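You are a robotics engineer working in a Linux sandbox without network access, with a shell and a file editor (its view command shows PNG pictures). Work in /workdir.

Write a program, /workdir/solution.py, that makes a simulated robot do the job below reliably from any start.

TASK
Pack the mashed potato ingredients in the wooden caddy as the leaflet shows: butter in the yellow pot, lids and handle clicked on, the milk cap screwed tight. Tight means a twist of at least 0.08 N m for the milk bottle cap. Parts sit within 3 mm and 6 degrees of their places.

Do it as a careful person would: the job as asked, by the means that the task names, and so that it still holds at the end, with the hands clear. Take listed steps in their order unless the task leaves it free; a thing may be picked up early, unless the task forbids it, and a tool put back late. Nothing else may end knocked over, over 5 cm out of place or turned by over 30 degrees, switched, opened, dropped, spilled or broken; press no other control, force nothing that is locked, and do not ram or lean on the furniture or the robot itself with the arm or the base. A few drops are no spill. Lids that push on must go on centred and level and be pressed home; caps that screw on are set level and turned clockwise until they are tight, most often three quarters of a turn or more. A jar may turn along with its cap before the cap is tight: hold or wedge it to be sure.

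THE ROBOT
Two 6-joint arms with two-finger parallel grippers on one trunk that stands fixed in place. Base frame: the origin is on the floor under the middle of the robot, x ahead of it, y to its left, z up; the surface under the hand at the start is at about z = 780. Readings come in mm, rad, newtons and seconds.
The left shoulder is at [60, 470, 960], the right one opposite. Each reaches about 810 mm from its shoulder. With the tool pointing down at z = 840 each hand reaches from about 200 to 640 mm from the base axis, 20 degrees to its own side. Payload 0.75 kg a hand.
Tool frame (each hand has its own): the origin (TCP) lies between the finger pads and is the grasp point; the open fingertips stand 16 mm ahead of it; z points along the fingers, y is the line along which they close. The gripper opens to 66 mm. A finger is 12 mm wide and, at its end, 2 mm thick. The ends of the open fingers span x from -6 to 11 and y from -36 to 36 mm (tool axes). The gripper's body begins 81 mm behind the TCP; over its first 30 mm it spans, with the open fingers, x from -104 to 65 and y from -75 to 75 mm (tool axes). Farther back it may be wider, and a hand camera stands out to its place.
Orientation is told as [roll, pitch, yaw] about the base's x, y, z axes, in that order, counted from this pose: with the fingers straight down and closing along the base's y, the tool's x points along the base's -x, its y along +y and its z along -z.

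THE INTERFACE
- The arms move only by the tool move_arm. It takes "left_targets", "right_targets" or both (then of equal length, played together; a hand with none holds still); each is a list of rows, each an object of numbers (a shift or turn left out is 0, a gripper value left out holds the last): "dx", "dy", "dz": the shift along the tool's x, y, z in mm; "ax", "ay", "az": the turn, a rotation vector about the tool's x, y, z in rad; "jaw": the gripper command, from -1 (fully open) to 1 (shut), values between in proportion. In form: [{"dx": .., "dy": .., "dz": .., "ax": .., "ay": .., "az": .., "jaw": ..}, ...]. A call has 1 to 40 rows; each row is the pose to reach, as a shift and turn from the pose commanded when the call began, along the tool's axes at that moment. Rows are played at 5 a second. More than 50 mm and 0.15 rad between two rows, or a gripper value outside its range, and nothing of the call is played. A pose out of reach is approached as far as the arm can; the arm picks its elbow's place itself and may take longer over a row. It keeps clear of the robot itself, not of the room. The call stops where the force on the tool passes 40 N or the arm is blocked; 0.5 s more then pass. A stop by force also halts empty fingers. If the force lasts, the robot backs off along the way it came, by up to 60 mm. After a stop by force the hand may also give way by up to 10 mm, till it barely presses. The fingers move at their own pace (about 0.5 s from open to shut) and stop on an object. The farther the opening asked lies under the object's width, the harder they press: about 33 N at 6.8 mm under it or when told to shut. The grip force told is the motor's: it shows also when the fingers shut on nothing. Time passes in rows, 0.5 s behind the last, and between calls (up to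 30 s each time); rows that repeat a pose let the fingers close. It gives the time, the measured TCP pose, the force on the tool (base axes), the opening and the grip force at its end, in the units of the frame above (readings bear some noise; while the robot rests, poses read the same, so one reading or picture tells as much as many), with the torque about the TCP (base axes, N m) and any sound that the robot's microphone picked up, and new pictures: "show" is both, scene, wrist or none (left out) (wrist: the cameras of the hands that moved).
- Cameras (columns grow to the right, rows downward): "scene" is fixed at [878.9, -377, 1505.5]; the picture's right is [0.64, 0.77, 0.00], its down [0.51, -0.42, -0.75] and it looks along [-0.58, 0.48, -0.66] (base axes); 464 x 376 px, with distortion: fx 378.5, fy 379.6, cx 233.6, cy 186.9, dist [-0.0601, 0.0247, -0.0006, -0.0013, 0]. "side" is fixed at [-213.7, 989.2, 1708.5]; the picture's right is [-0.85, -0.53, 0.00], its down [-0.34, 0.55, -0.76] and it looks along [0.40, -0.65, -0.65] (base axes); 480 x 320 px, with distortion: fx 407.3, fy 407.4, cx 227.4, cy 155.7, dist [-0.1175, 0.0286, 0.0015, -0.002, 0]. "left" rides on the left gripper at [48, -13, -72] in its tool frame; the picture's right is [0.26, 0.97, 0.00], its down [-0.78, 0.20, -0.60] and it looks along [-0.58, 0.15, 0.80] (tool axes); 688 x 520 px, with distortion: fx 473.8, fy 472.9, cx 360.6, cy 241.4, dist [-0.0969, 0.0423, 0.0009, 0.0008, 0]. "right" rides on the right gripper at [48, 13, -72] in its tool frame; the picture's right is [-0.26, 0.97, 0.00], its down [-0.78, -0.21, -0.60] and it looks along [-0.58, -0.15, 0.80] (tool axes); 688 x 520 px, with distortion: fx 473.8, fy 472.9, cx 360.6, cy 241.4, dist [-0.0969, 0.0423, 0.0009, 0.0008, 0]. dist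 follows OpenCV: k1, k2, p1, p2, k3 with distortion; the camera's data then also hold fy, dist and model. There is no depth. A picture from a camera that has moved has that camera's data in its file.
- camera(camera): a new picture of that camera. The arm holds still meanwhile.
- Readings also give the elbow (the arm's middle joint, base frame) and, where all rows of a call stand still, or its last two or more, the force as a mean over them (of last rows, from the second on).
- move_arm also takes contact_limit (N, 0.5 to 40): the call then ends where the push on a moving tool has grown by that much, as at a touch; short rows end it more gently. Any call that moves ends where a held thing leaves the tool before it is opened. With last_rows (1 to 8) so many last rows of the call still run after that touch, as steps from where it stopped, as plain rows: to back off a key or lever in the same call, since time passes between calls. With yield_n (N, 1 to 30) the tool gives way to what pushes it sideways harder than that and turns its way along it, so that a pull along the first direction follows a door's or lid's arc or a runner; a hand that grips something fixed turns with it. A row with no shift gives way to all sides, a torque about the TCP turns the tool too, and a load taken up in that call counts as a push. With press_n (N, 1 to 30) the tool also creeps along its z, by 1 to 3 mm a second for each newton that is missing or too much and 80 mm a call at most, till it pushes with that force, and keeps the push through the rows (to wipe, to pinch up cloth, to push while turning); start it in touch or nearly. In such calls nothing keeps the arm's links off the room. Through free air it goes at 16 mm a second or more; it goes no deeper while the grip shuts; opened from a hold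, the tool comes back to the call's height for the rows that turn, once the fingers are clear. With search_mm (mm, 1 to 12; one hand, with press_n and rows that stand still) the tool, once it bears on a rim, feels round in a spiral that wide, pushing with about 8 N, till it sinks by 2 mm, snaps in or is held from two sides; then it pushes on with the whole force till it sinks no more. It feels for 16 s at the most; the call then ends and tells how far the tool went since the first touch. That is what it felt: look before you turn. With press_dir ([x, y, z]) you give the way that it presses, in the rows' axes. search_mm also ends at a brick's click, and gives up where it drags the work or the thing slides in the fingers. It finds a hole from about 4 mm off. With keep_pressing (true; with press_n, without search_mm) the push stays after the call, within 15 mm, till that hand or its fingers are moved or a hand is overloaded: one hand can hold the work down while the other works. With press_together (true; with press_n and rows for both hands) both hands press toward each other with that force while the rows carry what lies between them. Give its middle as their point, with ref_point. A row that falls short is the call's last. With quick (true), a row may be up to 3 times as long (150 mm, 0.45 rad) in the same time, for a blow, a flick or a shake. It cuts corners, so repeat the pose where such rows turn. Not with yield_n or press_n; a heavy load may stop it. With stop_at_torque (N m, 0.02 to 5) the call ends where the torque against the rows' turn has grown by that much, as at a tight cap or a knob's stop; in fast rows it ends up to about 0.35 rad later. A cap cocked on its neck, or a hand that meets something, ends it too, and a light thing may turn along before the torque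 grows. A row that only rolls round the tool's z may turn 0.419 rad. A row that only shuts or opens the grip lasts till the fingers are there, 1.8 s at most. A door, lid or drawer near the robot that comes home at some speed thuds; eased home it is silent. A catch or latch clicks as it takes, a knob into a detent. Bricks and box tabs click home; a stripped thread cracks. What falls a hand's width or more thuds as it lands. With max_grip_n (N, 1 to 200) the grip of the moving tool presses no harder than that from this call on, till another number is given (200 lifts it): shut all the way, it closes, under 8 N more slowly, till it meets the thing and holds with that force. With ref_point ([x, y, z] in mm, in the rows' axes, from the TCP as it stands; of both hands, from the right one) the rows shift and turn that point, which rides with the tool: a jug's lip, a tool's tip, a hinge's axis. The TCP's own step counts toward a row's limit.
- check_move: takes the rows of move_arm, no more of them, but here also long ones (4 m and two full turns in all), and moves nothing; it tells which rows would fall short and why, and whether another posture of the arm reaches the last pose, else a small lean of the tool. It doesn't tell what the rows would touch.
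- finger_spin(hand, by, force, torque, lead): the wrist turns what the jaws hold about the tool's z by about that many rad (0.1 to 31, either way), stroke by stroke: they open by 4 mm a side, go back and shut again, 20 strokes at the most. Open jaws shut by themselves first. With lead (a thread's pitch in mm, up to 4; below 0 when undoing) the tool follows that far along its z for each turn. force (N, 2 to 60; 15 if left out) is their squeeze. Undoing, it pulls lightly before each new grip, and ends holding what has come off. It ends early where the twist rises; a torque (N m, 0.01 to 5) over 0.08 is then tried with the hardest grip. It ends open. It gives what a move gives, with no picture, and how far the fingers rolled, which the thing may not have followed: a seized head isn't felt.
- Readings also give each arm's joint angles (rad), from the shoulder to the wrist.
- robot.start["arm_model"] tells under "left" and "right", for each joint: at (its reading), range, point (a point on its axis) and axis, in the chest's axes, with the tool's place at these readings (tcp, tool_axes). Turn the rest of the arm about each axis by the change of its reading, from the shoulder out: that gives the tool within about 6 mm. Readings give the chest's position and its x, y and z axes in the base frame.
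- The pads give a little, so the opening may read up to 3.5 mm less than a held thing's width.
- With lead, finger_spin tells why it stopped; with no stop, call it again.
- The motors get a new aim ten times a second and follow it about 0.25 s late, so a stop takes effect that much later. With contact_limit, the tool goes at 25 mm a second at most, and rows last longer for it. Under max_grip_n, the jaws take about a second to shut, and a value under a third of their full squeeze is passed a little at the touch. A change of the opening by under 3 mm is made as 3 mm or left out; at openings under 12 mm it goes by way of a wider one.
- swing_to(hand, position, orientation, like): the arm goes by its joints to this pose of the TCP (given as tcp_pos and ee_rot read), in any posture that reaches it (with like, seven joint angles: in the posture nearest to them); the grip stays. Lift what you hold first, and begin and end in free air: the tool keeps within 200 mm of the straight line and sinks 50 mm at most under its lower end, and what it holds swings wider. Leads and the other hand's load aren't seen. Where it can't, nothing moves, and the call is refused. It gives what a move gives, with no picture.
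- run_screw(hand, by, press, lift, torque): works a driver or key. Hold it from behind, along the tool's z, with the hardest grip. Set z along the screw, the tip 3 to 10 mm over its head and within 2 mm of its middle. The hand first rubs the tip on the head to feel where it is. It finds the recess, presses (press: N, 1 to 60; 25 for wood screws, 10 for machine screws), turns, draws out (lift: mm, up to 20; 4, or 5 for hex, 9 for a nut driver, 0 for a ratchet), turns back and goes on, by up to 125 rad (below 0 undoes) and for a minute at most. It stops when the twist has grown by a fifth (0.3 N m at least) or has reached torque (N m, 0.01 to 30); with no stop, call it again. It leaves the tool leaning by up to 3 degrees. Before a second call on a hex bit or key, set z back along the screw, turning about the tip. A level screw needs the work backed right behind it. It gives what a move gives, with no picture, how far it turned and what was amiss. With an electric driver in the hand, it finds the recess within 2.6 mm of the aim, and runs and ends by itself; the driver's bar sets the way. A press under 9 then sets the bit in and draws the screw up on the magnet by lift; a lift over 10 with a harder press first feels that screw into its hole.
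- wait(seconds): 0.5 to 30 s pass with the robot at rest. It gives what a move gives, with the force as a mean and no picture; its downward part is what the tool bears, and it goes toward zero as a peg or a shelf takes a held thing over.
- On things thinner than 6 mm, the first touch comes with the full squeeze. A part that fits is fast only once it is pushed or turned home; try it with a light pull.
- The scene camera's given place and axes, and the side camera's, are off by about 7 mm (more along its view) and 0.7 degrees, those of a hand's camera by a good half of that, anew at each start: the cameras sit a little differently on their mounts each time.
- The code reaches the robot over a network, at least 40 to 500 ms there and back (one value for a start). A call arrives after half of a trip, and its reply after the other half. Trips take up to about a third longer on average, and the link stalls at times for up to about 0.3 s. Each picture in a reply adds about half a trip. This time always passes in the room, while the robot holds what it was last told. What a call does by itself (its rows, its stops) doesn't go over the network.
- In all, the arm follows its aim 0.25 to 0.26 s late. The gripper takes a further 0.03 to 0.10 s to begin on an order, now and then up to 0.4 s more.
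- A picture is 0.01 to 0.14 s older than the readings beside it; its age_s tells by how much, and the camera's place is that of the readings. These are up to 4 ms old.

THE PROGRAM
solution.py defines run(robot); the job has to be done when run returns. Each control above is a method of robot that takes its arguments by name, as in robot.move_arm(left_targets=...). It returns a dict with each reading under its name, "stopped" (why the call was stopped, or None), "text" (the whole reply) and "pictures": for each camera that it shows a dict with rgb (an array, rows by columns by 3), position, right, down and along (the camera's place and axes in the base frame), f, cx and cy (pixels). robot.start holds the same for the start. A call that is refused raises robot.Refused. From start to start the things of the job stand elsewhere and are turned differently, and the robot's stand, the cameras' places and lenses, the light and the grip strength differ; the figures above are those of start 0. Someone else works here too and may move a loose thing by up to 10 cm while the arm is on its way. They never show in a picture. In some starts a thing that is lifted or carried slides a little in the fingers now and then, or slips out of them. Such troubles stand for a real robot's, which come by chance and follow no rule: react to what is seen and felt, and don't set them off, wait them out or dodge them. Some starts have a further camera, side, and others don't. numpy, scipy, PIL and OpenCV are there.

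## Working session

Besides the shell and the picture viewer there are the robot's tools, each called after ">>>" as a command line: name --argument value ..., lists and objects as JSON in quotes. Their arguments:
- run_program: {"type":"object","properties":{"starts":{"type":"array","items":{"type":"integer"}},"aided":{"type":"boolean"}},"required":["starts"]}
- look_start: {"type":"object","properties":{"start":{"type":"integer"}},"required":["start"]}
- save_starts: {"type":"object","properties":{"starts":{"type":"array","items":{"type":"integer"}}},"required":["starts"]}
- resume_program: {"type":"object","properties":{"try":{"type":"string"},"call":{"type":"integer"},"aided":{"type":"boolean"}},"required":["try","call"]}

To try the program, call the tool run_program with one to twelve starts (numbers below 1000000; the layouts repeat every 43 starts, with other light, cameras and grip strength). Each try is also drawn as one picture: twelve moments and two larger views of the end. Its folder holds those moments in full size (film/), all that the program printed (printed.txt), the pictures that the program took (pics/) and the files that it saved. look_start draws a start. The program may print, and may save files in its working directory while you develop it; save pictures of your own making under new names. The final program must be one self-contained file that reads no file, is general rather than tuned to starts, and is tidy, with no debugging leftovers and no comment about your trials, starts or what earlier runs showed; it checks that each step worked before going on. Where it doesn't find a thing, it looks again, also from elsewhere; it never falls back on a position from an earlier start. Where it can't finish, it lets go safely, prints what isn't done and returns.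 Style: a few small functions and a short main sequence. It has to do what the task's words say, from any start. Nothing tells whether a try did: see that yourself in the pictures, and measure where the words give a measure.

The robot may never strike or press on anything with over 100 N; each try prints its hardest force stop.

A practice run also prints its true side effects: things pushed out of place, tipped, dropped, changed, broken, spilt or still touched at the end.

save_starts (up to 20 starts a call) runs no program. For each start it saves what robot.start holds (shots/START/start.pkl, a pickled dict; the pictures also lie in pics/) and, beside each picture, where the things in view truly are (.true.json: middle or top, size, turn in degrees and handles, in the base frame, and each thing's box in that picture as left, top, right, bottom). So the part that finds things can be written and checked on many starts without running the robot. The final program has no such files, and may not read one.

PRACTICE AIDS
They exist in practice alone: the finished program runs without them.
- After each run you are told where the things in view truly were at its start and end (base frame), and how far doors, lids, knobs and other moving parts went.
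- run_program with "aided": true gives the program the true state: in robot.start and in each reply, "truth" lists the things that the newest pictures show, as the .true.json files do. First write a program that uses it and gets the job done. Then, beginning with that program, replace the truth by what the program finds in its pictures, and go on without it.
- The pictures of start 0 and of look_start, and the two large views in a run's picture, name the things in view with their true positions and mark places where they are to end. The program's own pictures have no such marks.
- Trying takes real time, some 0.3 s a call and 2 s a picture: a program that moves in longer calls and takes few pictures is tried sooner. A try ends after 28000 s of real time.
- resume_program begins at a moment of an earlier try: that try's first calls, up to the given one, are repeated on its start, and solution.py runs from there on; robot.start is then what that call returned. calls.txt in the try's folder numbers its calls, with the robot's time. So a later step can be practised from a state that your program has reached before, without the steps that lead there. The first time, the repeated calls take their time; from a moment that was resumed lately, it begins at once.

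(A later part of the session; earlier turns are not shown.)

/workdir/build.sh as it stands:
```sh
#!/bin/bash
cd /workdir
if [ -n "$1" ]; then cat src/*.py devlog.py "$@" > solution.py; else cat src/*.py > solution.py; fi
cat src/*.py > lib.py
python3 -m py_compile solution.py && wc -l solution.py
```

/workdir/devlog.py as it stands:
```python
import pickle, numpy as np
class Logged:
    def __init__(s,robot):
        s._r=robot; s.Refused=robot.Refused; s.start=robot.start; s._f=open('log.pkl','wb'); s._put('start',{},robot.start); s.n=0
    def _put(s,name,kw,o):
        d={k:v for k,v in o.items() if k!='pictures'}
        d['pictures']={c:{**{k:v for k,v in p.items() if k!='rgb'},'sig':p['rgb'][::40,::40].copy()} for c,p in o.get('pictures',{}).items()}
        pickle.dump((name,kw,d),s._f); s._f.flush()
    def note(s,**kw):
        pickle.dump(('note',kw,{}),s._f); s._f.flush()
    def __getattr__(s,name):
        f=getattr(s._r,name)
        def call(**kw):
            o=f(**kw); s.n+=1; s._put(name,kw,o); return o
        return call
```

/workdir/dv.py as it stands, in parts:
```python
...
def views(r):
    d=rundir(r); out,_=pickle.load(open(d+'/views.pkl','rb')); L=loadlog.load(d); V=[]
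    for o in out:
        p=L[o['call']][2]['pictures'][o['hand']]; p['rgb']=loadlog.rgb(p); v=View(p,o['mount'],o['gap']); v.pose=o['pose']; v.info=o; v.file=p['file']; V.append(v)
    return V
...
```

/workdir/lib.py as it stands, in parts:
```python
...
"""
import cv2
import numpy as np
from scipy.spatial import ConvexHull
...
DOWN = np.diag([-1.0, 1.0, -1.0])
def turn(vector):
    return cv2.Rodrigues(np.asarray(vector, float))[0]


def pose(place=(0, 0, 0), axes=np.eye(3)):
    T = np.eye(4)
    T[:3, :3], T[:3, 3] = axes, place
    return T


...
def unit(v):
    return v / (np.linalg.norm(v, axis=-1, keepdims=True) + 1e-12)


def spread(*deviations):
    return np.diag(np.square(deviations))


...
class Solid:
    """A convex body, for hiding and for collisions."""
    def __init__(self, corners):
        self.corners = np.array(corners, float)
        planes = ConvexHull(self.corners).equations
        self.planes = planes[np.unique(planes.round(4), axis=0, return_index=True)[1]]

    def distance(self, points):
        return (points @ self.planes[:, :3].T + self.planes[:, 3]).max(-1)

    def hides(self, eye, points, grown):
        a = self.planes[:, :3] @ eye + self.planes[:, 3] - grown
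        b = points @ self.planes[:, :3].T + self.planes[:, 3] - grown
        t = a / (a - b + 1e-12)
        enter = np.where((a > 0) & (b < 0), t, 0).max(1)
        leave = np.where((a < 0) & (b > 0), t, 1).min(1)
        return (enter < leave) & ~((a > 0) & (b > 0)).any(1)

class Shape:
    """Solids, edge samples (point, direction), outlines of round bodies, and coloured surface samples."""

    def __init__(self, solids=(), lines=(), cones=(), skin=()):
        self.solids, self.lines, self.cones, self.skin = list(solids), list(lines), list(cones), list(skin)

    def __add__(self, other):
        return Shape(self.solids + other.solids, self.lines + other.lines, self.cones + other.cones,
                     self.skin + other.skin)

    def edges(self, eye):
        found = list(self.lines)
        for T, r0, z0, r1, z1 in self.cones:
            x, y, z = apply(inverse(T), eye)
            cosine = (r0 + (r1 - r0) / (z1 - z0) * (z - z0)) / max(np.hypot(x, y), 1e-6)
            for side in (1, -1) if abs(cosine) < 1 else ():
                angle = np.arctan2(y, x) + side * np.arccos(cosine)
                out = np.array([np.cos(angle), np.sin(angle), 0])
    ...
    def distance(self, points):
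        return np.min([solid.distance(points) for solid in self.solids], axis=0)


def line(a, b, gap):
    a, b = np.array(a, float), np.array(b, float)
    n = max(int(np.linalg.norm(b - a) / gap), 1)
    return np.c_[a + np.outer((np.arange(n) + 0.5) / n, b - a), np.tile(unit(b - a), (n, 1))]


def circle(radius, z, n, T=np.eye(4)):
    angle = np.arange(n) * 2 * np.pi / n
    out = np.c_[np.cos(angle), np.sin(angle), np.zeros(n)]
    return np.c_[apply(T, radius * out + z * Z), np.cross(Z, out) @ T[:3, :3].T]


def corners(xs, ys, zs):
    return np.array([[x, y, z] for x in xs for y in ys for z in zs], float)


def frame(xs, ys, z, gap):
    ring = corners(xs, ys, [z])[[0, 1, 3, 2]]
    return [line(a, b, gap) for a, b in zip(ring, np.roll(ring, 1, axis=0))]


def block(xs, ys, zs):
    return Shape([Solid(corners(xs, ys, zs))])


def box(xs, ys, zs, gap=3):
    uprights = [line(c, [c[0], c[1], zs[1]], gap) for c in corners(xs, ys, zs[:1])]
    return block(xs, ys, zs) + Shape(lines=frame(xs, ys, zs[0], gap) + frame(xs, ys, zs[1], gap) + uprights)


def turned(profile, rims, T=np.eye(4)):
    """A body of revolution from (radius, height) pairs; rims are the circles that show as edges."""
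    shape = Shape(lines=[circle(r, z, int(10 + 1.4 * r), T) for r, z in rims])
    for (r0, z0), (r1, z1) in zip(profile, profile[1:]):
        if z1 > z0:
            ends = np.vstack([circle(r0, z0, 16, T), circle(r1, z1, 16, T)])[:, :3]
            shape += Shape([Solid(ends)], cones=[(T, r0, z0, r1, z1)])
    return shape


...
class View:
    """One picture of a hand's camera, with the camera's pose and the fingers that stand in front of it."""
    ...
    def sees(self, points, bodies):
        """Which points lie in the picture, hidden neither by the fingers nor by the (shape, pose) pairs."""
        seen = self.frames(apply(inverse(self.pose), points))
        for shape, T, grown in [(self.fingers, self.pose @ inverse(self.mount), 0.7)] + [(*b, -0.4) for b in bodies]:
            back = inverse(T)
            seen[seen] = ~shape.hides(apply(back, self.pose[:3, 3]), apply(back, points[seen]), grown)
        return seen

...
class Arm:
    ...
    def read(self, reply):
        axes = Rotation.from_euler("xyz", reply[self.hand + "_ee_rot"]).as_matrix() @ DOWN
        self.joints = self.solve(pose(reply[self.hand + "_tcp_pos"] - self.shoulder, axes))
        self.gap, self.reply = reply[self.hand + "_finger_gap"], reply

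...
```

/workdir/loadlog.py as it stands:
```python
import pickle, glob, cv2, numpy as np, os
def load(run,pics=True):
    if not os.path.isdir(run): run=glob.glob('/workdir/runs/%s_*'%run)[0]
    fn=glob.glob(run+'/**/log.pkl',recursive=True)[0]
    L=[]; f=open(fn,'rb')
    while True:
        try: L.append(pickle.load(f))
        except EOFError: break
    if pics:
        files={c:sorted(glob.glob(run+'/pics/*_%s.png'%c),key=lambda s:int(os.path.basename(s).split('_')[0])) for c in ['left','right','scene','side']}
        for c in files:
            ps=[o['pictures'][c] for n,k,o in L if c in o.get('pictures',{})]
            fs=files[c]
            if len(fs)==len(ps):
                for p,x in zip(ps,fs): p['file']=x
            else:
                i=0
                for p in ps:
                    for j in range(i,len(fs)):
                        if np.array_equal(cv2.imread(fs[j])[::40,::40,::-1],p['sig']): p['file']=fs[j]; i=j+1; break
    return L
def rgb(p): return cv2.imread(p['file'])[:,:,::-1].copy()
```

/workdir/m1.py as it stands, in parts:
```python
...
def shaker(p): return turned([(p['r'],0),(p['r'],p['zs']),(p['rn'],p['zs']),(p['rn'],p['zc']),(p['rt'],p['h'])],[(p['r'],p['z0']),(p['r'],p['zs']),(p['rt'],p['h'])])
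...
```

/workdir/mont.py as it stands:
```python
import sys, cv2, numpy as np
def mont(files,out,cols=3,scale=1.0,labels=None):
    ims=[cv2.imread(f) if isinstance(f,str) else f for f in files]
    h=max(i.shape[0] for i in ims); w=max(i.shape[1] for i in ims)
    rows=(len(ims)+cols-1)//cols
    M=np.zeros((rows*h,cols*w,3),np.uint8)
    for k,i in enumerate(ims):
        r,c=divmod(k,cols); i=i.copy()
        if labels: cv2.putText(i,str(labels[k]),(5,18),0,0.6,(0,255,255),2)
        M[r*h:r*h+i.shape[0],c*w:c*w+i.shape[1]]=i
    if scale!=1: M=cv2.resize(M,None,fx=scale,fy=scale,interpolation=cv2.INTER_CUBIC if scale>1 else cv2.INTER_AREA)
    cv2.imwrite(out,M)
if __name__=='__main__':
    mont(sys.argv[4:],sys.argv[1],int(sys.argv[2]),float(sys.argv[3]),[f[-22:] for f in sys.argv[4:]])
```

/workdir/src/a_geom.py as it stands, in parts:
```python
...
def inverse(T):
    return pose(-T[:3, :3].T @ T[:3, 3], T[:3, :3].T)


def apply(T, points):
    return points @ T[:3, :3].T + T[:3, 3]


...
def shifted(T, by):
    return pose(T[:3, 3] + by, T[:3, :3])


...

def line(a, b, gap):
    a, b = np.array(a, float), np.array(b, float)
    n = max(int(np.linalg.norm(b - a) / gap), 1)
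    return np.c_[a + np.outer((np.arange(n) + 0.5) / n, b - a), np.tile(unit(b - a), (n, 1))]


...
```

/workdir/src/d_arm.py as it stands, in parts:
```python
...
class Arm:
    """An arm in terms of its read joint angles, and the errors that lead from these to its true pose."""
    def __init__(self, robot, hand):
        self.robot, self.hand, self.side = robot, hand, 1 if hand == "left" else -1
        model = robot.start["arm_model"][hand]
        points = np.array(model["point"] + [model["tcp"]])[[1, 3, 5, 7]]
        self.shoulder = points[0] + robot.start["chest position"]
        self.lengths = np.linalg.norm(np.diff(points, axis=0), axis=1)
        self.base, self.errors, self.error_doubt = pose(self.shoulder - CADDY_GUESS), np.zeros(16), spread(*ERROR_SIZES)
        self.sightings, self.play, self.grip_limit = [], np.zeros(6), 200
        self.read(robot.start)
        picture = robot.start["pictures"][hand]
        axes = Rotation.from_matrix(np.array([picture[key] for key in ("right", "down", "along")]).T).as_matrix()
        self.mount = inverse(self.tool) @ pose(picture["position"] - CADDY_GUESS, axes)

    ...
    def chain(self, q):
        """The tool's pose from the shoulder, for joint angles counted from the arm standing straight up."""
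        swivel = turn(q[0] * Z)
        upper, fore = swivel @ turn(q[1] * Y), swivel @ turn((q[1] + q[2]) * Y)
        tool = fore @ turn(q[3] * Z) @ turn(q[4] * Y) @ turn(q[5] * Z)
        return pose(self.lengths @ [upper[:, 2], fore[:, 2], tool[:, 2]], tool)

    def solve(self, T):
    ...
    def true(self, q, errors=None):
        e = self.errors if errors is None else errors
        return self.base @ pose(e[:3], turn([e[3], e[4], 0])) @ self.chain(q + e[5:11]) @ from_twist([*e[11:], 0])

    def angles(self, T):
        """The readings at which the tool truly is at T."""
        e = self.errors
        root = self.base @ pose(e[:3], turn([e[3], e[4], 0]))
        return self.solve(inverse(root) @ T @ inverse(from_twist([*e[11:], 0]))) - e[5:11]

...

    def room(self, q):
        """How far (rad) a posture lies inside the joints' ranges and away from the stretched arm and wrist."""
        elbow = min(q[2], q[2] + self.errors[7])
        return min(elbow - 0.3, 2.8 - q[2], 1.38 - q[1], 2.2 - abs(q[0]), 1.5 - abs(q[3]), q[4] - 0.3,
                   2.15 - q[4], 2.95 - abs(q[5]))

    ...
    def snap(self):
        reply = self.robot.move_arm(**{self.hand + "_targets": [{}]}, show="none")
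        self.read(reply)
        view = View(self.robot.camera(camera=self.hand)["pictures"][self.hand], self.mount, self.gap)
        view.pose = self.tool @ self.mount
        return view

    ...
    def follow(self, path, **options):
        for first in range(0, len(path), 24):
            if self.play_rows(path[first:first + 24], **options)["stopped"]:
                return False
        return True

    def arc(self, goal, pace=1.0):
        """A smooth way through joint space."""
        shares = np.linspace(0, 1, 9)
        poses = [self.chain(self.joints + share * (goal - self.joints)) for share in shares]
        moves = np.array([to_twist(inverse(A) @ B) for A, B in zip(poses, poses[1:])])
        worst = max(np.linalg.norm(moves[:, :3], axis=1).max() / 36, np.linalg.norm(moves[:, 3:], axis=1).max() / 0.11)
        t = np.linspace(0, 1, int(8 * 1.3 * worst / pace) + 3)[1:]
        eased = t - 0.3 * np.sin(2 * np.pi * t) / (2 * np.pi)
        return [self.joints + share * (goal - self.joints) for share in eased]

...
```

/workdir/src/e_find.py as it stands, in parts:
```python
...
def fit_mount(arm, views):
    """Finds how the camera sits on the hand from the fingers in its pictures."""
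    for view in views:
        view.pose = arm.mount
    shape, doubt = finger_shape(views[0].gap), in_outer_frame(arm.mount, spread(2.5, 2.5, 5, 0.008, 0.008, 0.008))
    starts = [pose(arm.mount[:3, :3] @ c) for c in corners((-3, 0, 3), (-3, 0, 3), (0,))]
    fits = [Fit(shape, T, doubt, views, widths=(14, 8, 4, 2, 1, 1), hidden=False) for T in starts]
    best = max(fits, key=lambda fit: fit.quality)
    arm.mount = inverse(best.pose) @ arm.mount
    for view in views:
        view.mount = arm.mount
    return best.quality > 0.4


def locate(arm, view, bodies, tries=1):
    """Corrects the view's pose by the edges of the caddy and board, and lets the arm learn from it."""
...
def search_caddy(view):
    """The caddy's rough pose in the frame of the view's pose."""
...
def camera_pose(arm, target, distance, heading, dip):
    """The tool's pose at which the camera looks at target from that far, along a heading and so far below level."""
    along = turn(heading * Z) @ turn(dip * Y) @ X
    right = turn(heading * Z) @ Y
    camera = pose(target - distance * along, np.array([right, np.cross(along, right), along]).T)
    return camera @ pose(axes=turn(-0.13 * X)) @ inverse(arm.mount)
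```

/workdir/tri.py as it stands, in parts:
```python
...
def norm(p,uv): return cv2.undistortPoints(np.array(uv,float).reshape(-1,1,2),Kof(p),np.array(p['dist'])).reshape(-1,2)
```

View /workdir/v/a.png

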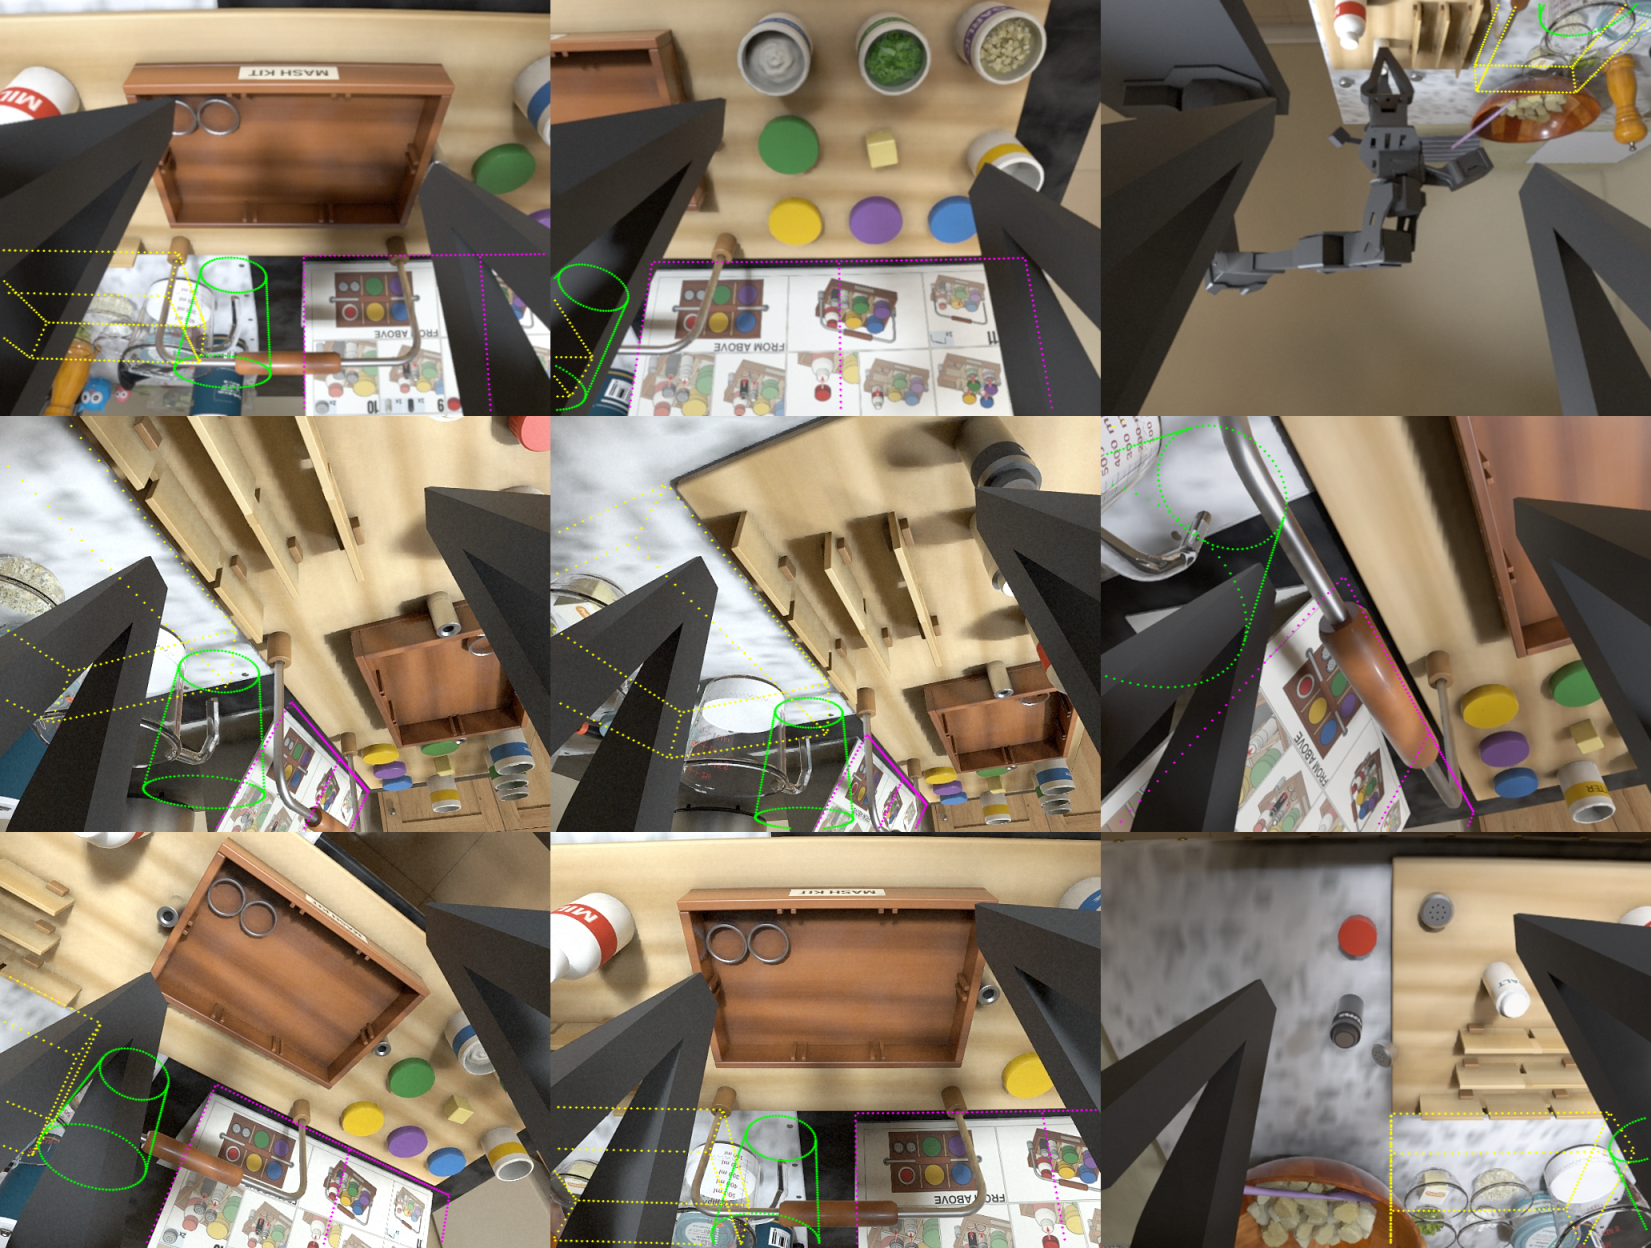

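```bash
cd /workdir && python3 - <<'E'
s=open('src/a_geom.py').read()
s=s.replace('''        self.corners = np.array(corners, float)
        planes = ConvexHull(self.corners).equations
        self.planes = planes[np.unique(planes.round(4), axis=0, return_index=True)[1]]
''','''        self.corners = np.array(corners, float)
        hull = ConvexHull(self.corners)
        self.planes = hull.equations[np.unique(hull.equations.round(4), axis=0, return_index=True)[1]]
        self.facets = self.corners[hull.simplices]

    def dots(self, gap):
        """Points on the surface, about that far apart."""
        found = [self.corners]
        for facet in self.facets:
            n = int(np.linalg.norm(facet - np.roll(facet, 1, axis=0), axis=1).max() / gap) + 1
            found.append(np.array([(i, j, n - i - j) for i in range(n + 1) for j in range(n + 1 - i)]) @ facet / n)
        found = np.vstack(found)
        return found[np.unique(np.round(found / gap), axis=0, return_index=True)[1]]
''')
s=s.replace('''    """Solids, edge samples (point, direction), outlines of round bodies, and coloured surface samples."""

    def __init__(self, solids=(), lines=(), cones=(), skin=()):
        self.solids, self.lines, self.cones, self.skin = list(solids), list(lines), list(cones), list(skin)

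    def __add__(self, other):
        return Shape(self.solids + other.solids, self.lines + other.lines, self.cones + other.cones,
                     self.skin + other.skin)
''','''    """Solids, edge samples (point, direction) and the cones whose outlines show as edges."""

    def __init__(self, solids=(), lines=(), cones=()):
        self.solids, self.lines, self.cones = list(solids), list(lines), list(cones)

    def __add__(self, other):
        return Shape(self.solids + other.solids, self.lines + other.lines, self.cones + other.cones)
''')
s=s.replace('''    def distance(self, points):
        return np.min([solid.distance(points) for solid in self.solids], axis=0)
''','''    def clearance(self, points, enough=30.0):
        """The least distance to the points, or `enough` if it is more."""
        for solid in self.solids:
            near = ((points > solid.corners.min(0) - enough) & (points < solid.corners.max(0) + enough)).all(1)
            enough = solid.distance(points[near]).min(initial=enough)
        return enough

    def dots(self, gap):
        return np.vstack([solid.dots(gap) for solid in self.solids])
''')
s=s.replace('''def turned(profile''','''def prism(outline, ys):
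    """A solid from an outline of (x, z) pairs."""
    return Shape([Solid([[x, y, z] for x, z in outline for y in ys])])


def turned(profile''')
s=s.replace("import cv2\n","from functools import lru_cache\nfrom itertools import product\n\nimport cv2\n")
s=s.replace('''def spread(''','''def angle_between(a, b):
    return np.arccos(np.clip(unit(a) @ unit(b), -1, 1))


def spread(''')
open('src/a_geom.py','w').write(s)
E
cat > src/b_model.py <<'E'


# ---------------------------------------------------------------- the kit and the gripper

BOARD_X, BOARD_Y, TABLE = (-115.2, 175.2), (-420, 420), -12
WALL_TOP, FLOOR, SOCKET_Y, POST_X = 32.8, 7, 125.4, 145
DIVIDER_XS, DIVIDER_Y = (142.5, 97.5, 52.5), -280
OPEN, PAD = 66.0, np.array([3.6, 0, 10])


def caddy_shape():
    outer, inner = ((-79.2, 79.2), (-116.3, 116.3)), ((-71.3, 71.3), (-108.4, 108.4))
    shape = Shape(lines=frame(*outer, WALL_TOP, 5) + frame(*inner, WALL_TOP, 6) + frame(*outer, 0.4, 7))
    shape.lines += [line(c, c + WALL_TOP * Z, 5) for c in corners(*outer, [0])]
    shape.lines += [circle(15.9, 15, 20, pose([-36.5, y, 0])) for y in (-57, -91.3)]
    shape += block(*outer, (0, FLOOR))
    for side in (1, -1):
        shape += block((side * inner[0][1], side * outer[0][1]), outer[1], (0, WALL_TOP))
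        shape += block(outer[0], (side * inner[1][1], side * outer[1][1]), (0, WALL_TOP))
        shape += turned([(9.6, 0), (9.6, 33.2)], [(9.6, 33.2)], pose([0, side * SOCKET_Y, 0]))
    return shape


def board_shape():
    shape = block(BOARD_X, BOARD_Y, (TABLE, -1.9)) + Shape(lines=frame(BOARD_X, BOARD_Y, -1.9, 8))
    for side in (1, -1):
        shape += turned([(10.9, 0), (10.9, 27)], [(10.9, 27), (10.9, 0.3)], pose([POST_X, side * SOCKET_Y, 0]))
    return shape


def room_shape():
    """What else the hands must keep clear of: the tops, the dividers' holders and the things behind the board."""
    shape = block(BOARD_X, BOARD_Y, (TABLE, 0)) + block((-900, 900), (-900, 900), (-200, TABLE))
    for x, y in product(DIVIDER_XS, (-55, 55)):
        shape += block((x - 10, x + 10), (DIVIDER_Y + y - 8, DIVIDER_Y + y + 8), (0, 13))
    shape += prism([(190, TABLE), (350, 250), (500, 250), (500, TABLE)], (10, 450))
    return shape + block((235, 600), (-430, 10), (TABLE, 150)) + block((205, 600), (-750, -425), (TABLE, 120))


@lru_cache(maxsize=None)
def finger_shape(gap):
    """Both fingers in the tool's frame."""
    blade = [[8.5, 0, 15.9], [-1.2, 0, 15.9], [8.5, 2.2, 15.9], [-1.2, 2.2, 15.9], [-23.4, 6.1, -45],
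             [17, 19.4, -25], [17, 4, -25], [-30, 8, -64], [21, 35, -64], [-30, 35, -64]]
    knuckle = [[x, y, z] for y in (4, 24) for x, z in ((16, -33), (22, -40), (25, -50), (24, -80), (-30, -80))]
    shape = Shape()
    for side in (1, -1):
        own = [(np.array(points) + gap / 2 * Y) * [1, side, 1] for points in (blade, knuckle)]
        outline = [line(own[0][a], own[0][b], 2) for a, b in ((1, 4), (2, 5), (0, 1))]
        shape += Shape([Solid(points) for points in own], outline)
    return shape


@lru_cache(maxsize=None)
def hand_dots(gap):
    """Points on the fingers and, with some air around it, on the rest of the hand."""
    return np.vstack([finger_shape(gap).dots(5), PALM.dots(13)])


PALM = (block((-35, 35), (-80, 80), (-116, -77)) + block((42, 74), (-28, 28), (-96, -61))
        + prism([(-119, -116), (-106, -88), (-35, -106), (-35, -140), (-66, -148)], (-29, 29))
        + block((-40, 40), (-40, 40), (-225, -116)))
SCENE, ROOM = caddy_shape() + board_shape(), room_shape()


class Part:
    """A loose thing. Its frame has the origin in the middle of its foot; pose is None while it is not found."""

    squeeze, seat, spin_step = 200, None, None

    def __init__(self, name, shape, side, place, hold):
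        self.name, self.shape, self.side, self.place = name, shape, side, place
        self.hold, self.width = hold
        self.pose, self.dots = None, shape.dots(6)
        self.height = self.dots[:, 2].max()

    @property
    def goal(self):
        return self.place if self.seat is None else self.seat.pose @ self.place

    @property
    def body(self):
        return self.shape, self.pose

    def grips(self):
        """Pairs of a cost and a pose of the tool in the part's frame."""
        return [(tilt_cost(tilt), grip_pose(self.hold * Z, 0, tilt)) for tilt in TILTS]

    def twins(self, T):
        """The poses in which the part looks as it does at T."""
        return [T @ pose(axes=turn(spin * Z)) for spin in np.arange(0, 6.28, self.spin_step or np.pi / 12)]


class Round(Part):
    """A turned part; paint gives colours by stretches of its profile, as (radius, height, radius, height, colour)."""

    def __init__(self, name, kind, colour, side, place, seat=None, squeeze=200):
        profile, rims, paint, hold = ROUND_KINDS[kind]
        super().__init__(name, turned(profile, rims), side, pose(place), (hold, 2 * profile[0][0]))
        self.kind, self.profile, self.rims, self.seat, self.squeeze = kind, profile, rims, seat, squeeze
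        self.paint = [(*stretch[:4], stretch[4] or colour) for stretch in paint]


class Cube(Round):
    """The butter: sought like a round part, fitted and gripped by its faces."""

    spin_step = np.pi / 2

    def __init__(self, name, seat):
        super().__init__(name, "cube", "butter", 1, (0, 0, 4), seat, squeeze=4)
        self.shape, self.width = box((-12.5, 12.5), (-12.5, 12.5), (0, 25)), 25


class Divider(Part):
    """A slotted plate that runs along its own x; it starts in its holder."""

    spin_step = np.pi

    def __init__(self, name, half, slots, start_x, place):
        ends = [-half] + [slot + side * 3.25 for slot in slots for side in (-1, 1)] + [half]
        shape = block((-half, half), (-2.5, 2.5), (0, 19) if slots[0] else (19, 38))
        for xs in zip(ends[::2], ends[1::2]):
            shape += box(xs, (-2.5, 2.5), (0, 37.6), 4)
        super().__init__(name, shape, -1, place, (29, 5))
        self.half, self.slots = half, slots
        self.pose = pose([start_x, DIVIDER_Y, 0], turn(np.pi / 2 * Z))

    def grips(self):
        spots = [x for x in range(-60, 61, 10) if abs(x) < self.half - 15 and min(abs(x - np.array(self.slots))) > 12]
        return [(tilt_cost(tilt) + (x / 60) ** 2, grip_pose([x, 0, self.hold], 0, tilt)) for x in spots for tilt in TILTS]


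class Handle(Part):
    """The bow of steel tube; it runs along its own x and starts in its posts."""

    spin_step = np.pi

    def __init__(self):
        bar = pose([0, 0, 138], turn(np.pi / 2 * Y))
        shape = turned([(8.8, -48), (8.8, 48)], [], bar)
        for side in (1, -1):
            shape += turned([(3.9, 4), (3.9, 116)], [], pose([side * SOCKET_Y, 0, 0]))
            shape += turned(sorted([(3.9, side * 50), (3.9, side * 105)]), [], bar)
            shape += Shape([Solid(corners([side * 103], (-4, 4), (134, 142)).tolist()
                                  + corners([side * 121, side * 129], (-4, 4), (114, 132)).tolist())])
        across = turn(np.pi / 2 * Z)
        super().__init__("handle", shape, -1, pose([0, 0, 0], across), (138, 17.6))
        self.pose = pose([POST_X, 0, 0], across)

    def grips(self):
        return [(tilt_cost(tilt) + tilt_cost(roll), grip_pose(self.hold * Z, roll, tilt))
                for tilt in TILTS[::2] for roll in TILTS[::2]]


TILTS = np.radians(np.arange(-60, 61, 5))
ROUND_KINDS = {
    "pot": ([(25, 0), (25, 54), (23.5, 55.8)], [(24.8, 0.5), (25, 28.1), (25, 44.6), (25.1, 54.1), (21.6, 55.8)],
            [(25, 3, 25, 25, "white"), (25, 31, 25, 42, None), (25, 33, 25, 40, None), (25, 47, 25, 53, "white")], 44),
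    "lid": ([(27.9, 0), (27.9, 11.2)], [(27.9, 0), (27.8, 11.2)], [(28, 3, 28, 9, None), (24, 12, 8, 12, None)], 8),
    "cube": ([(14, 0), (14, 25)], [(14, 0), (14, 25)], [(13, 5, 13, 20, None), (9, 25, 3, 25, None)], 21),
    "bottle": ([(24.2, 0), (24.2, 60), (21.6, 67.5), (19, 72), (12.8, 76), (12.8, 91)],
               [(24.2, 2.1), (24.2, 32.7), (24.2, 55.4), (12.7, 91)],
               [(24, 6, 24, 28, "white"), (24, 36, 24, 52, None), (23, 62, 16, 74, "white"), (9, 91, 3, 91, "white")], 50),
    "cap": ([(17.4, 0), (17.4, 13.7)], [(17, 0), (17.4, 13.7)], [(17, 3, 17, 11, None), (14, 14, 4, 14, None)], 9),
    "shaker": ([(14, 0), (14, 56.3), (11.6, 56.3), (11.6, 61), (9.8, 63.2)], [(14, 1.1), (14, 56.3), (9.7, 63.2)],
               [(14, 5, 14, 25, None), (14, 30, 14, 52, None), (8, 63, 3, 63, None)], 45),
    "top": ([(14.3, 0), (14.3, 8), (12.6, 10.5)], [(14.3, 1), (14.3, 8), (11.5, 10.5)], [(11, 10, 4, 10, None)], 7.5),
}


def tilt_cost(tilt):
    return (tilt / 0.5) ** 2 * (1 if tilt > 0 else 1.5)


def grip_pose(point, roll, tilt):
    """The tool's pose with its pads on a point, closing along y; a tilt above zero lowers the camera's side."""
    return pose(point, turn(roll * X) @ turn(-tilt * Y) @ DOWN) @ pose(-PAD)


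def kit():
    """The parts in the order of the leaflet."""
    dividers = [Divider("long divider", 108, [-37, 37], DIVIDER_XS[0], pose([0, 0, FLOOR], turn(np.pi / 2 * Z))),
                Divider("left short divider", 71, [0], DIVIDER_XS[2], pose([0, 37, FLOOR])),
                Divider("right short divider", 71, [0], DIVIDER_XS[1], pose([0, -37, FLOOR]))]
    cells = {"yellow": (37, 0), "green": (-37, 0), "blue": (37, 74), "purple": (-37, 74)}
    pots = {colour: Round(colour + " pot", "pot", colour, 1, (*cell, FLOOR)) for colour, cell in cells.items()}
    lids = [Round(colour + " lid", "lid", colour, 1, (0, 0, 47), pot) for colour, pot in pots.items()]
    bottle = Round("milk bottle", "bottle", "red", -1, (37, -74, FLOOR))
    shakers = [Round("salt", "shaker", "white", -1, (-36.7, -57, FLOOR)),
               Round("pepper", "shaker", "dark", -1, (-36.7, -91.2, FLOOR))]
    tops = [Round(shaker.name + " top", "top", "steel", -1, (0, 0, 56.5), shaker) for shaker in shakers]
    return [*dividers, *pots.values(), Cube("butter", pots["yellow"]), *lids, bottle,
            Round("milk cap", "cap", "red", -1, (0, 0, 80), bottle), *shakers, *tops, Handle()]
E
sed -i '/^OPEN = 66.0/d' src/d_arm.py; ./build.sh && python3 -c "
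from lib import *
import time
t=time.time(); K=kit(); print(time.time()-t,[(p.name,len(p.dots)) for p in K]); t=time.time(); print(len(hand_dots(30)),len(PALM.dots(13)),time.time()-t)"
```

```text
719 solution.py
0.12121391296386719 [('long divider', 407), ('left short divider', 268), ('right short divider', 268), ('yellow pot', 463), ('green pot', 463), ('blue pot', 463), ('purple pot', 463), ('butter', 98), ('yellow lid', 218), ('green lid', 218), ('blue lid', 218), ('purple lid', 218), ('milk bottle', 790), ('milk cap', 98), ('salt', 262), ('pepper', 262), ('salt top', 100), ('pepper top', 100), ('handle', 564)]
1907 681 0.011944055557250977
```

```bash
cd /workdir && cat > cov.py <<'E'
from dv import *
import sys
for r in sys.argv[1:]:
  V=[v for v in views(r) if v.info['tag'] in('survey','first')]
  for hand,s in(('left',1),('right',-1)):
    for x in range(180,-141,-40):
        P=np.array([[x,s*y,10] for y in range(0,541,20)],float)
        print('%4d '%x+''.join(str(k) for k in sum(v.sees(P,[]).astype(int) for v in V if v.info['hand']==hand)),end='\n' if x%80==20 or x==-140 else ' | ')
    print()
E
python3 cov.py 009_start6
```

```text
 180 6667655565653333554332332222
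 140 5666666755565445555533322222 |  100 6666677755554555555543322232
  60 6666667655556555555544433322 |   20 6666666466666445555444433222
 -20 6777766566654444544444432222 |  -60 5666666656655554444444332222
-100 5455645444443333223322112221 | -140 3334444333221110001111011110

 180 5776666566654333354442232222
 140 5567666655666444555542212222 |  100 6566766655566544555544322222
  60 6666676655556665555444323333 |   20 6666665555666655555444433331
 -20 6666666566655445544444433322 |  -60 5556777655554443444444433222
-100 5554444344443333322233311221 | -140 3322234333222211110011000110
```

```bash
cd /workdir
python3 - <<'E'
s=open('src/b_model.py').read()
s=s.replace('''        return [(tilt_cost(tilt), grip_pose(self.hold * Z, 0, tilt)) for tilt in TILTS]''','''        return [(0, grip_pose(self.hold * Z, 0, tilt)) for tilt in TILTS]''')
s=s.replace("[(tilt_cost(tilt) + (x / 60) ** 2, grip_pose","[((x / 60) ** 2, grip_pose")
s=s.replace('''        return [(tilt_cost(tilt) + tilt_cost(roll), grip_pose(self.hold * Z, roll, tilt))
                for tilt in TILTS[::2] for roll in TILTS[::2]]''','''        return [(0, grip_pose(self.hold * Z, roll, tilt)) for tilt in TILTS[::2] for roll in TILTS[::2]]''')
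s=s.replace("np.arange(-60, 61, 5)","np.arange(-70, 71, 5)")
s=s.replace('''def tilt_cost(tilt):
    return (tilt / 0.5) ** 2 * (1 if tilt > 0 else 1.5)


''','')
s=s.replace('''def hand_dots(gap):
    """Points on the fingers and, with some air around it, on the rest of the hand."""
    return np.vstack([finger_shape(gap).dots(5), PALM.dots(13)])
''','''def finger_dots(gap):
    return finger_shape(gap).dots(6)
''')
s=s.replace("SCENE, ROOM = caddy_shape() + board_shape(), room_shape()","FOREARM = block((-45, 45), (-45, 45), (-330, 0))\nPALM_DOTS, FOREARM_DOTS = PALM.dots(13), FOREARM.dots(30)\nSCENE, ROOM = caddy_shape() + board_shape(), room_shape()")
s=s.replace("        return [T @ pose(axes=turn(spin * Z)) for spin in np.arange(0, 6.28, self.spin_step or np.pi / 12)]","        return T @ np.array([pose(axes=turn(spin * Z)) for spin in np.arange(0, 6.28, self.spin_step)])")
s=s.replace("squeeze, seat, spin_step = 200, None, None","squeeze, seat, spin_step = 200, None, np.pi / 12")
open('src/b_model.py','w').write(s)

s=open('src/a_geom.py').read()
s=s.replace("def clearance(self, points, enough=30.0):","def clearance(self, points, enough):")
s=s.replace('''def line(a, b, gap):''','''def clearance(points, bodies, enough=15.0):
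    """The least distance between points and (shape, pose) pairs, or `enough` if it is more."""
    for shape, T in bodies:
        own = apply(T, np.vstack([solid.corners for solid in shape.solids]))
        near = ((points > own.min(0) - enough) & (points < own.max(0) + enough)).all(1)
        if near.any():
            enough = shape.clearance(apply(inverse(T), points[near]), enough)
    return enough


def line(a, b, gap):''',1)
open('src/a_geom.py','w').write(s)

s=open('src/d_arm.py').read()
s=s.replace('''    def room(self, q):''','''    def forearm(self, q):
        wrist = self.true(q) @ pose(-self.lengths[2] * Z)
        return wrist @ pose(axes=(turn(q[3] * Z) @ turn(q[4] * Y) @ turn(q[5] * Z)).T)

    @property
    def bodies(self):
        return [(PALM + finger_shape(round(self.gap)), self.tool), (FOREARM, self.forearm(self.joints))]

    def dots(self, q):
        """Points on the forearm, the hand and what it holds."""
        own = [PALM_DOTS, finger_dots(round(self.gap))] + ([apply(self.grasp, self.held.dots)] if self.held else [])
        return np.vstack([apply(self.true(q), np.vstack(own)), apply(self.forearm(q), FOREARM_DOTS)])

    def room(self, q):''')
s=s.replace("self.sightings, self.play, self.grip_limit = [], np.zeros(6), 200","self.sightings, self.play, self.held, self.grasp = [], np.zeros(6), None, np.eye(4)")
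s=s.replace('''    def arc(self, goal, pace=1.0):
        """A smooth way through joint space."""
        shares = np.linspace(0, 1, 9)
        poses = [self.chain(self.joints + share * (goal - self.joints)) for share in shares]''','''    def arc(self, start, goal, pace=1.0):
        """A smooth way through joint space."""
        poses = [self.chain(start + share * (goal - start)) for share in np.linspace(0, 1, 9)]''').replace("return [self.joints + share * (goal - self.joints) for share in eased]","return [start + share * (goal - start) for share in eased]")
s=s.replace('''        reply = self.robot.move_arm(**{self.hand + "_targets": [{}]}, show="none")
        self.read(reply)
        view = View(self.robot.camera(camera=self.hand)["pictures"][self.hand], self.mount, self.gap)''','''        self.read(self.robot.move_arm(**{self.hand + "_targets": [{}]}, show="wrist"))
        view = View(self.reply["pictures"][self.hand], self.mount, self.gap)''')
open('src/d_arm.py','w').write(s)
E
cat > src/f_move.py <<'E'


# ---------------------------------------------------------------- moving about

class Trouble(Exception):
    """A step did not work out."""


class Bench:
    """The two arms and the parts, as far as they are known."""

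    def __init__(self, robot):
        self.robot, self.parts = robot, kit()
        self.arms = [Arm(robot, "left"), Arm(robot, "right")]

    def other(self, arm):
        return self.arms[arm.side > 0]

    def things(self, *ignored):
        """The parts that lie about, as (shape, pose) pairs."""
        held = [arm.held for arm in self.arms]
        return [part.body for part in self.parts if part.pose is not None and part not in (*ignored, *held)]

    def obstacles(self, *ignored):
        return [(SCENE, np.eye(4)), (ROOM, np.eye(4))] + self.things(*ignored)


def raised(arm, q, height):
    """A posture above q with the tool at that height, drawn in towards the shoulder as far as reach demands."""
    T = arm.true(q)
    inward = unit((arm.base[:3, 3] - T[:3, 3]) * [1, 1, 0])
    for pull in (0, 15, 35, 60, 100, 150):
        above = arm.angles(shifted(T, max(height - T[2, 3], 0) * Z + pull * inward))
        if arm.room(above) >= min(arm.room(q) - 0.01, 0.05):
            return above
    return q


def route(bench, arm, goal):
    """Postures that lead to the goal at the least height that keeps clear of everything, or None."""
    bodies = bench.obstacles() + bench.other(arm).bodies
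    margin = min(clearance(arm.dots(q), bodies) for q in (arm.joints, goal)) - 1.5
    for height in (-100, 80, 110, 140, 170, 210, 260, 330):
        stops = [arm.joints, raised(arm, arm.joints, height), raised(arm, goal, height), goal]
        way = [q for a, b in zip(stops, stops[1:]) for q in arm.arc(a, b)]
        if all(clearance(arm.dots(q), bodies) > margin for q in way[len(way) // 2:] + way[:len(way) // 2]):
            return stops[1:]
    return None


def travel(bench, arm, goal):
    stops = route(bench, arm, goal)
    if stops is None:
        raise Trouble(f"the {arm.hand} hand finds no free way")
    for stop in stops:
        if np.abs(stop - arm.joints).max() > 0.03 or stop is goal:
            if not arm.follow(arm.arc(arm.joints, stop)):
                raise Trouble(f"the {arm.hand} hand was stopped: {arm.reply['stopped']}")


def park(bench, arm):
    home = arm.solve(pose([200, 0, 150], DOWN))
    if np.abs(home - arm.joints).max() > 0.1:
        travel(bench, arm, home)


def aim(bench, arm, target, distance, heading, dip=1.1, margin=15.0):
    """Brings the camera to the free pose nearest to a wanted view of the target; headings count to the other side."""
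    bodies = bench.obstacles() + bench.other(arm).bodies
    changes = product(np.arange(-1.6, 1.7, 0.2), np.arange(-0.5, 0.31, 0.1), (0.9, 1, 1.15, 1.3, 1.5))
    for swing, nod, scale in sorted(changes, key=lambda c: abs(c[0]) + 1.5 * abs(c[1]) + 3 * abs(c[2] - 1)):
        q = arm.angles(camera_pose(arm, np.array(target), distance * scale, swing - arm.side * heading, dip + nod))
        if arm.room(q) > 0.02 and clearance(arm.dots(q), bodies, margin) >= margin:
            return travel(bench, arm, q)
    raise Trouble(f"the {arm.hand} hand cannot look at {np.round(target)}")


def look(bench, arm):
    """A new picture, placed by the caddy and board in it."""
    view = arm.snap()
    view.covers = bench.other(arm).bodies
    locate(arm, view, bench.things() + ([(arm.held.shape, arm.tool @ arm.grasp)] if arm.held else []))
    return view


def find_caddy(bench, arm):
    """Finds the camera's mount and the caddy, from one view after another until one fits."""
    views = [View(bench.robot.start["pictures"][arm.hand], arm.mount, arm.gap)]
    for distance, heading in ((470, 0.9), (400, 0.6), (430, 1.1), (380, 0.2), (450, 0.7), (350, 0.9)):
        aim(bench, arm, (0, 0, 0), distance, heading)
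        views.append(arm.snap())
        arm.base = inverse(search_caddy(views[-1])) @ arm.base
        if len(views) > 2 and fit_mount(arm, views) and locate(arm, views[-1], [], 3):
            return
    raise Trouble(f"the {arm.hand} camera does not find the caddy")
E
python3 - <<'E'
s=open('/workdir/src/e_find.py').read()
s=s.replace('''    for view in views:
        view.mount = arm.mount
    return best.quality > 0.4''','''    for view in views:
        view.mount, view.pose = arm.mount, arm.tool @ arm.mount
    arm.mq = best.quality
    return best.quality > 0.4''')
open('/workdir/src/e_find.py','w').write(s)
E
cat >> devlog.py <<'E'


def dev_start(robot):
    import time
    np.set_printoptions(suppress=True, precision=2, linewidth=200)
    robot = Logged(robot); snap = Arm.snap; robot.views = []
    def keep(arm):
        v = snap(arm); robot.views.append((v, dict(hand=arm.hand, q=arm.joints, call=robot.n, tag=getattr(robot, 'tag', None) if 'tag' in robot.__dict__ else None, tool=arm.tool, held=arm.held and arm.held.name, grasp=arm.grasp))); return v
    Arm.snap = keep
    return robot


def dev_end(robot, bench):
    out = [dict(d, pose=v.pose, mount=v.mount, gap=v.gap, quality=getattr(v, 'quality', None)) for v, d in robot.views]
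    pickle.dump((out, [(a.base, a.errors, a.mount, a.sightings) for a in bench.arms]), open('views.pkl', 'wb'))
E
cat > t_survey.py <<'E'


SURVEY = [((0, 0), 340, 0.0), ((0, 20), 330, 1.5), ((0, 190), 370, 0.7), ((10, 320), 390, 1.5), ((-10, 440), 370, 1.3), ((-40, 420), 380, 0.0), ((-30, 230), 380, 0.0), ((60, 380), 370, 0.6)]


def run(robot):
    import time
    robot = dev_start(robot); bench = Bench(robot)
    for arm in bench.arms: arm.follow(arm.arc(arm.joints, arm.solve(pose([200, 0, 150], DOWN))))
    for arm in bench.arms:
        robot.tag = 'first'; find_caddy(bench, arm); robot.tag = 'survey'; log = []
        for (x, y), d, h in SURVEY:
            aim(bench, arm, (x, arm.side * y, 0), d, h, 1.15); log.append(look(bench, arm).quality[0])
        print(arm.hand, round(arm.mq, 2), len(robot.views), np.array(log))
        park(bench, arm)
    dev_end(robot, bench)
E
./build.sh t_survey.py
```

```text
878 solution.py
```

>>> run_program --starts '[3]' --aided true

```text
start 3: the program ran to its end; ended at 124 s after 66 calls; force stops 0; side effects: none; picture: runs/011_start3/film.png
truly, at the start (base frame, mm): long divider middle [660.0, -330.0, 811.0], turned -90.0 degrees; short divider middle [615.0, -330.0, 811.0], turned -90.0 degrees; short divider middle [570.0, -330.0, 811.0], turned -90.0 degrees; garlic pot middle [453.0, 325.0, 820.0], turned -90.0 degrees; celery leaves pot middle [453.0, 240.0, 820.0], turned -90.0 degrees; cream cheese pot middle [453.0, 155.0, 820.0], turned -90.0 degrees; butter pot middle [543.0, 325.0, 820.0], turned -90.0 degrees; butter cube middle [543.0, 240.0, 804.0], turned -78.0 degrees; small milk bottle middle [463.0, -245.0, 837.0], turned -90.0 degrees; salt shaker middle [573.0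, -522.0, 794.0], turned 178.0 degrees; pepper shaker middle [518.0, -527.0, 811.0], turned 108.0 degrees; purple pot lid middle [633.0, 240.0, 798.0], turned -90.0 degrees; green pot lid middle [543.0, 155.0, 798.0], turned -90.0 degrees; blue pot lid middle [633.0, 325.0, 798.0], turned -90.0 degrees; yellow pot lid middle [633.0, 155.0, 798.0], turned -90.0 degrees; milk bottle cap middle [448.0, -315.0, 799.0], turned -90.0 degrees
truly, at the end (base frame, mm): long divider middle [660.0, -330.0, 811.0], turned -90.0 degrees; short divider middle [615.0, -330.0, 811.0], turned -90.0 degrees; short divider middle [570.0, -330.0, 811.0], turned -90.0 degrees; garlic pot middle [453.0, 325.0, 820.0], turned -90.0 degrees; celery leaves pot middle [453.0, 240.0, 820.0], turned -90.0 degrees; cream cheese pot middle [453.0, 155.0, 820.0], turned -90.0 degrees; butter pot middle [543.0, 325.0, 820.0], turned -90.0 degrees; butter cube middle [543.0, 240.0, 804.0], turned -78.0 degrees; small milk bottle middle [463.0, -245.0, 837.0], turned -90.0 degrees; salt shaker middle [573.0, -522.0, 794.0], turned 178.0 degrees; pepper shaker middle [518.0, -527.0, 811.0], turned 108.0 degrees; purple pot lid middle [633.0, 240.0, 798.0], turned -90.0 degrees; green pot lid middle [543.0, 155.0, 798.0], turned -90.0 degrees; blue pot lid middle [633.0, 325.0, 798.0], turned -90.0 degrees; yellow pot lid middle [633.0, 155.0, 798.0], turned -90.0 degrees; milk bottle cap middle [448.0, -315.0, 799.0], turned -90.0 degrees
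left 0.92 10 [0.84 0.82 0.84 0.84 0.85 0.96 0.75 0.88]
right 0.87 20 [0.73 0.76 0.8  0.76 0.72 0.99 0.78 0.78]
```

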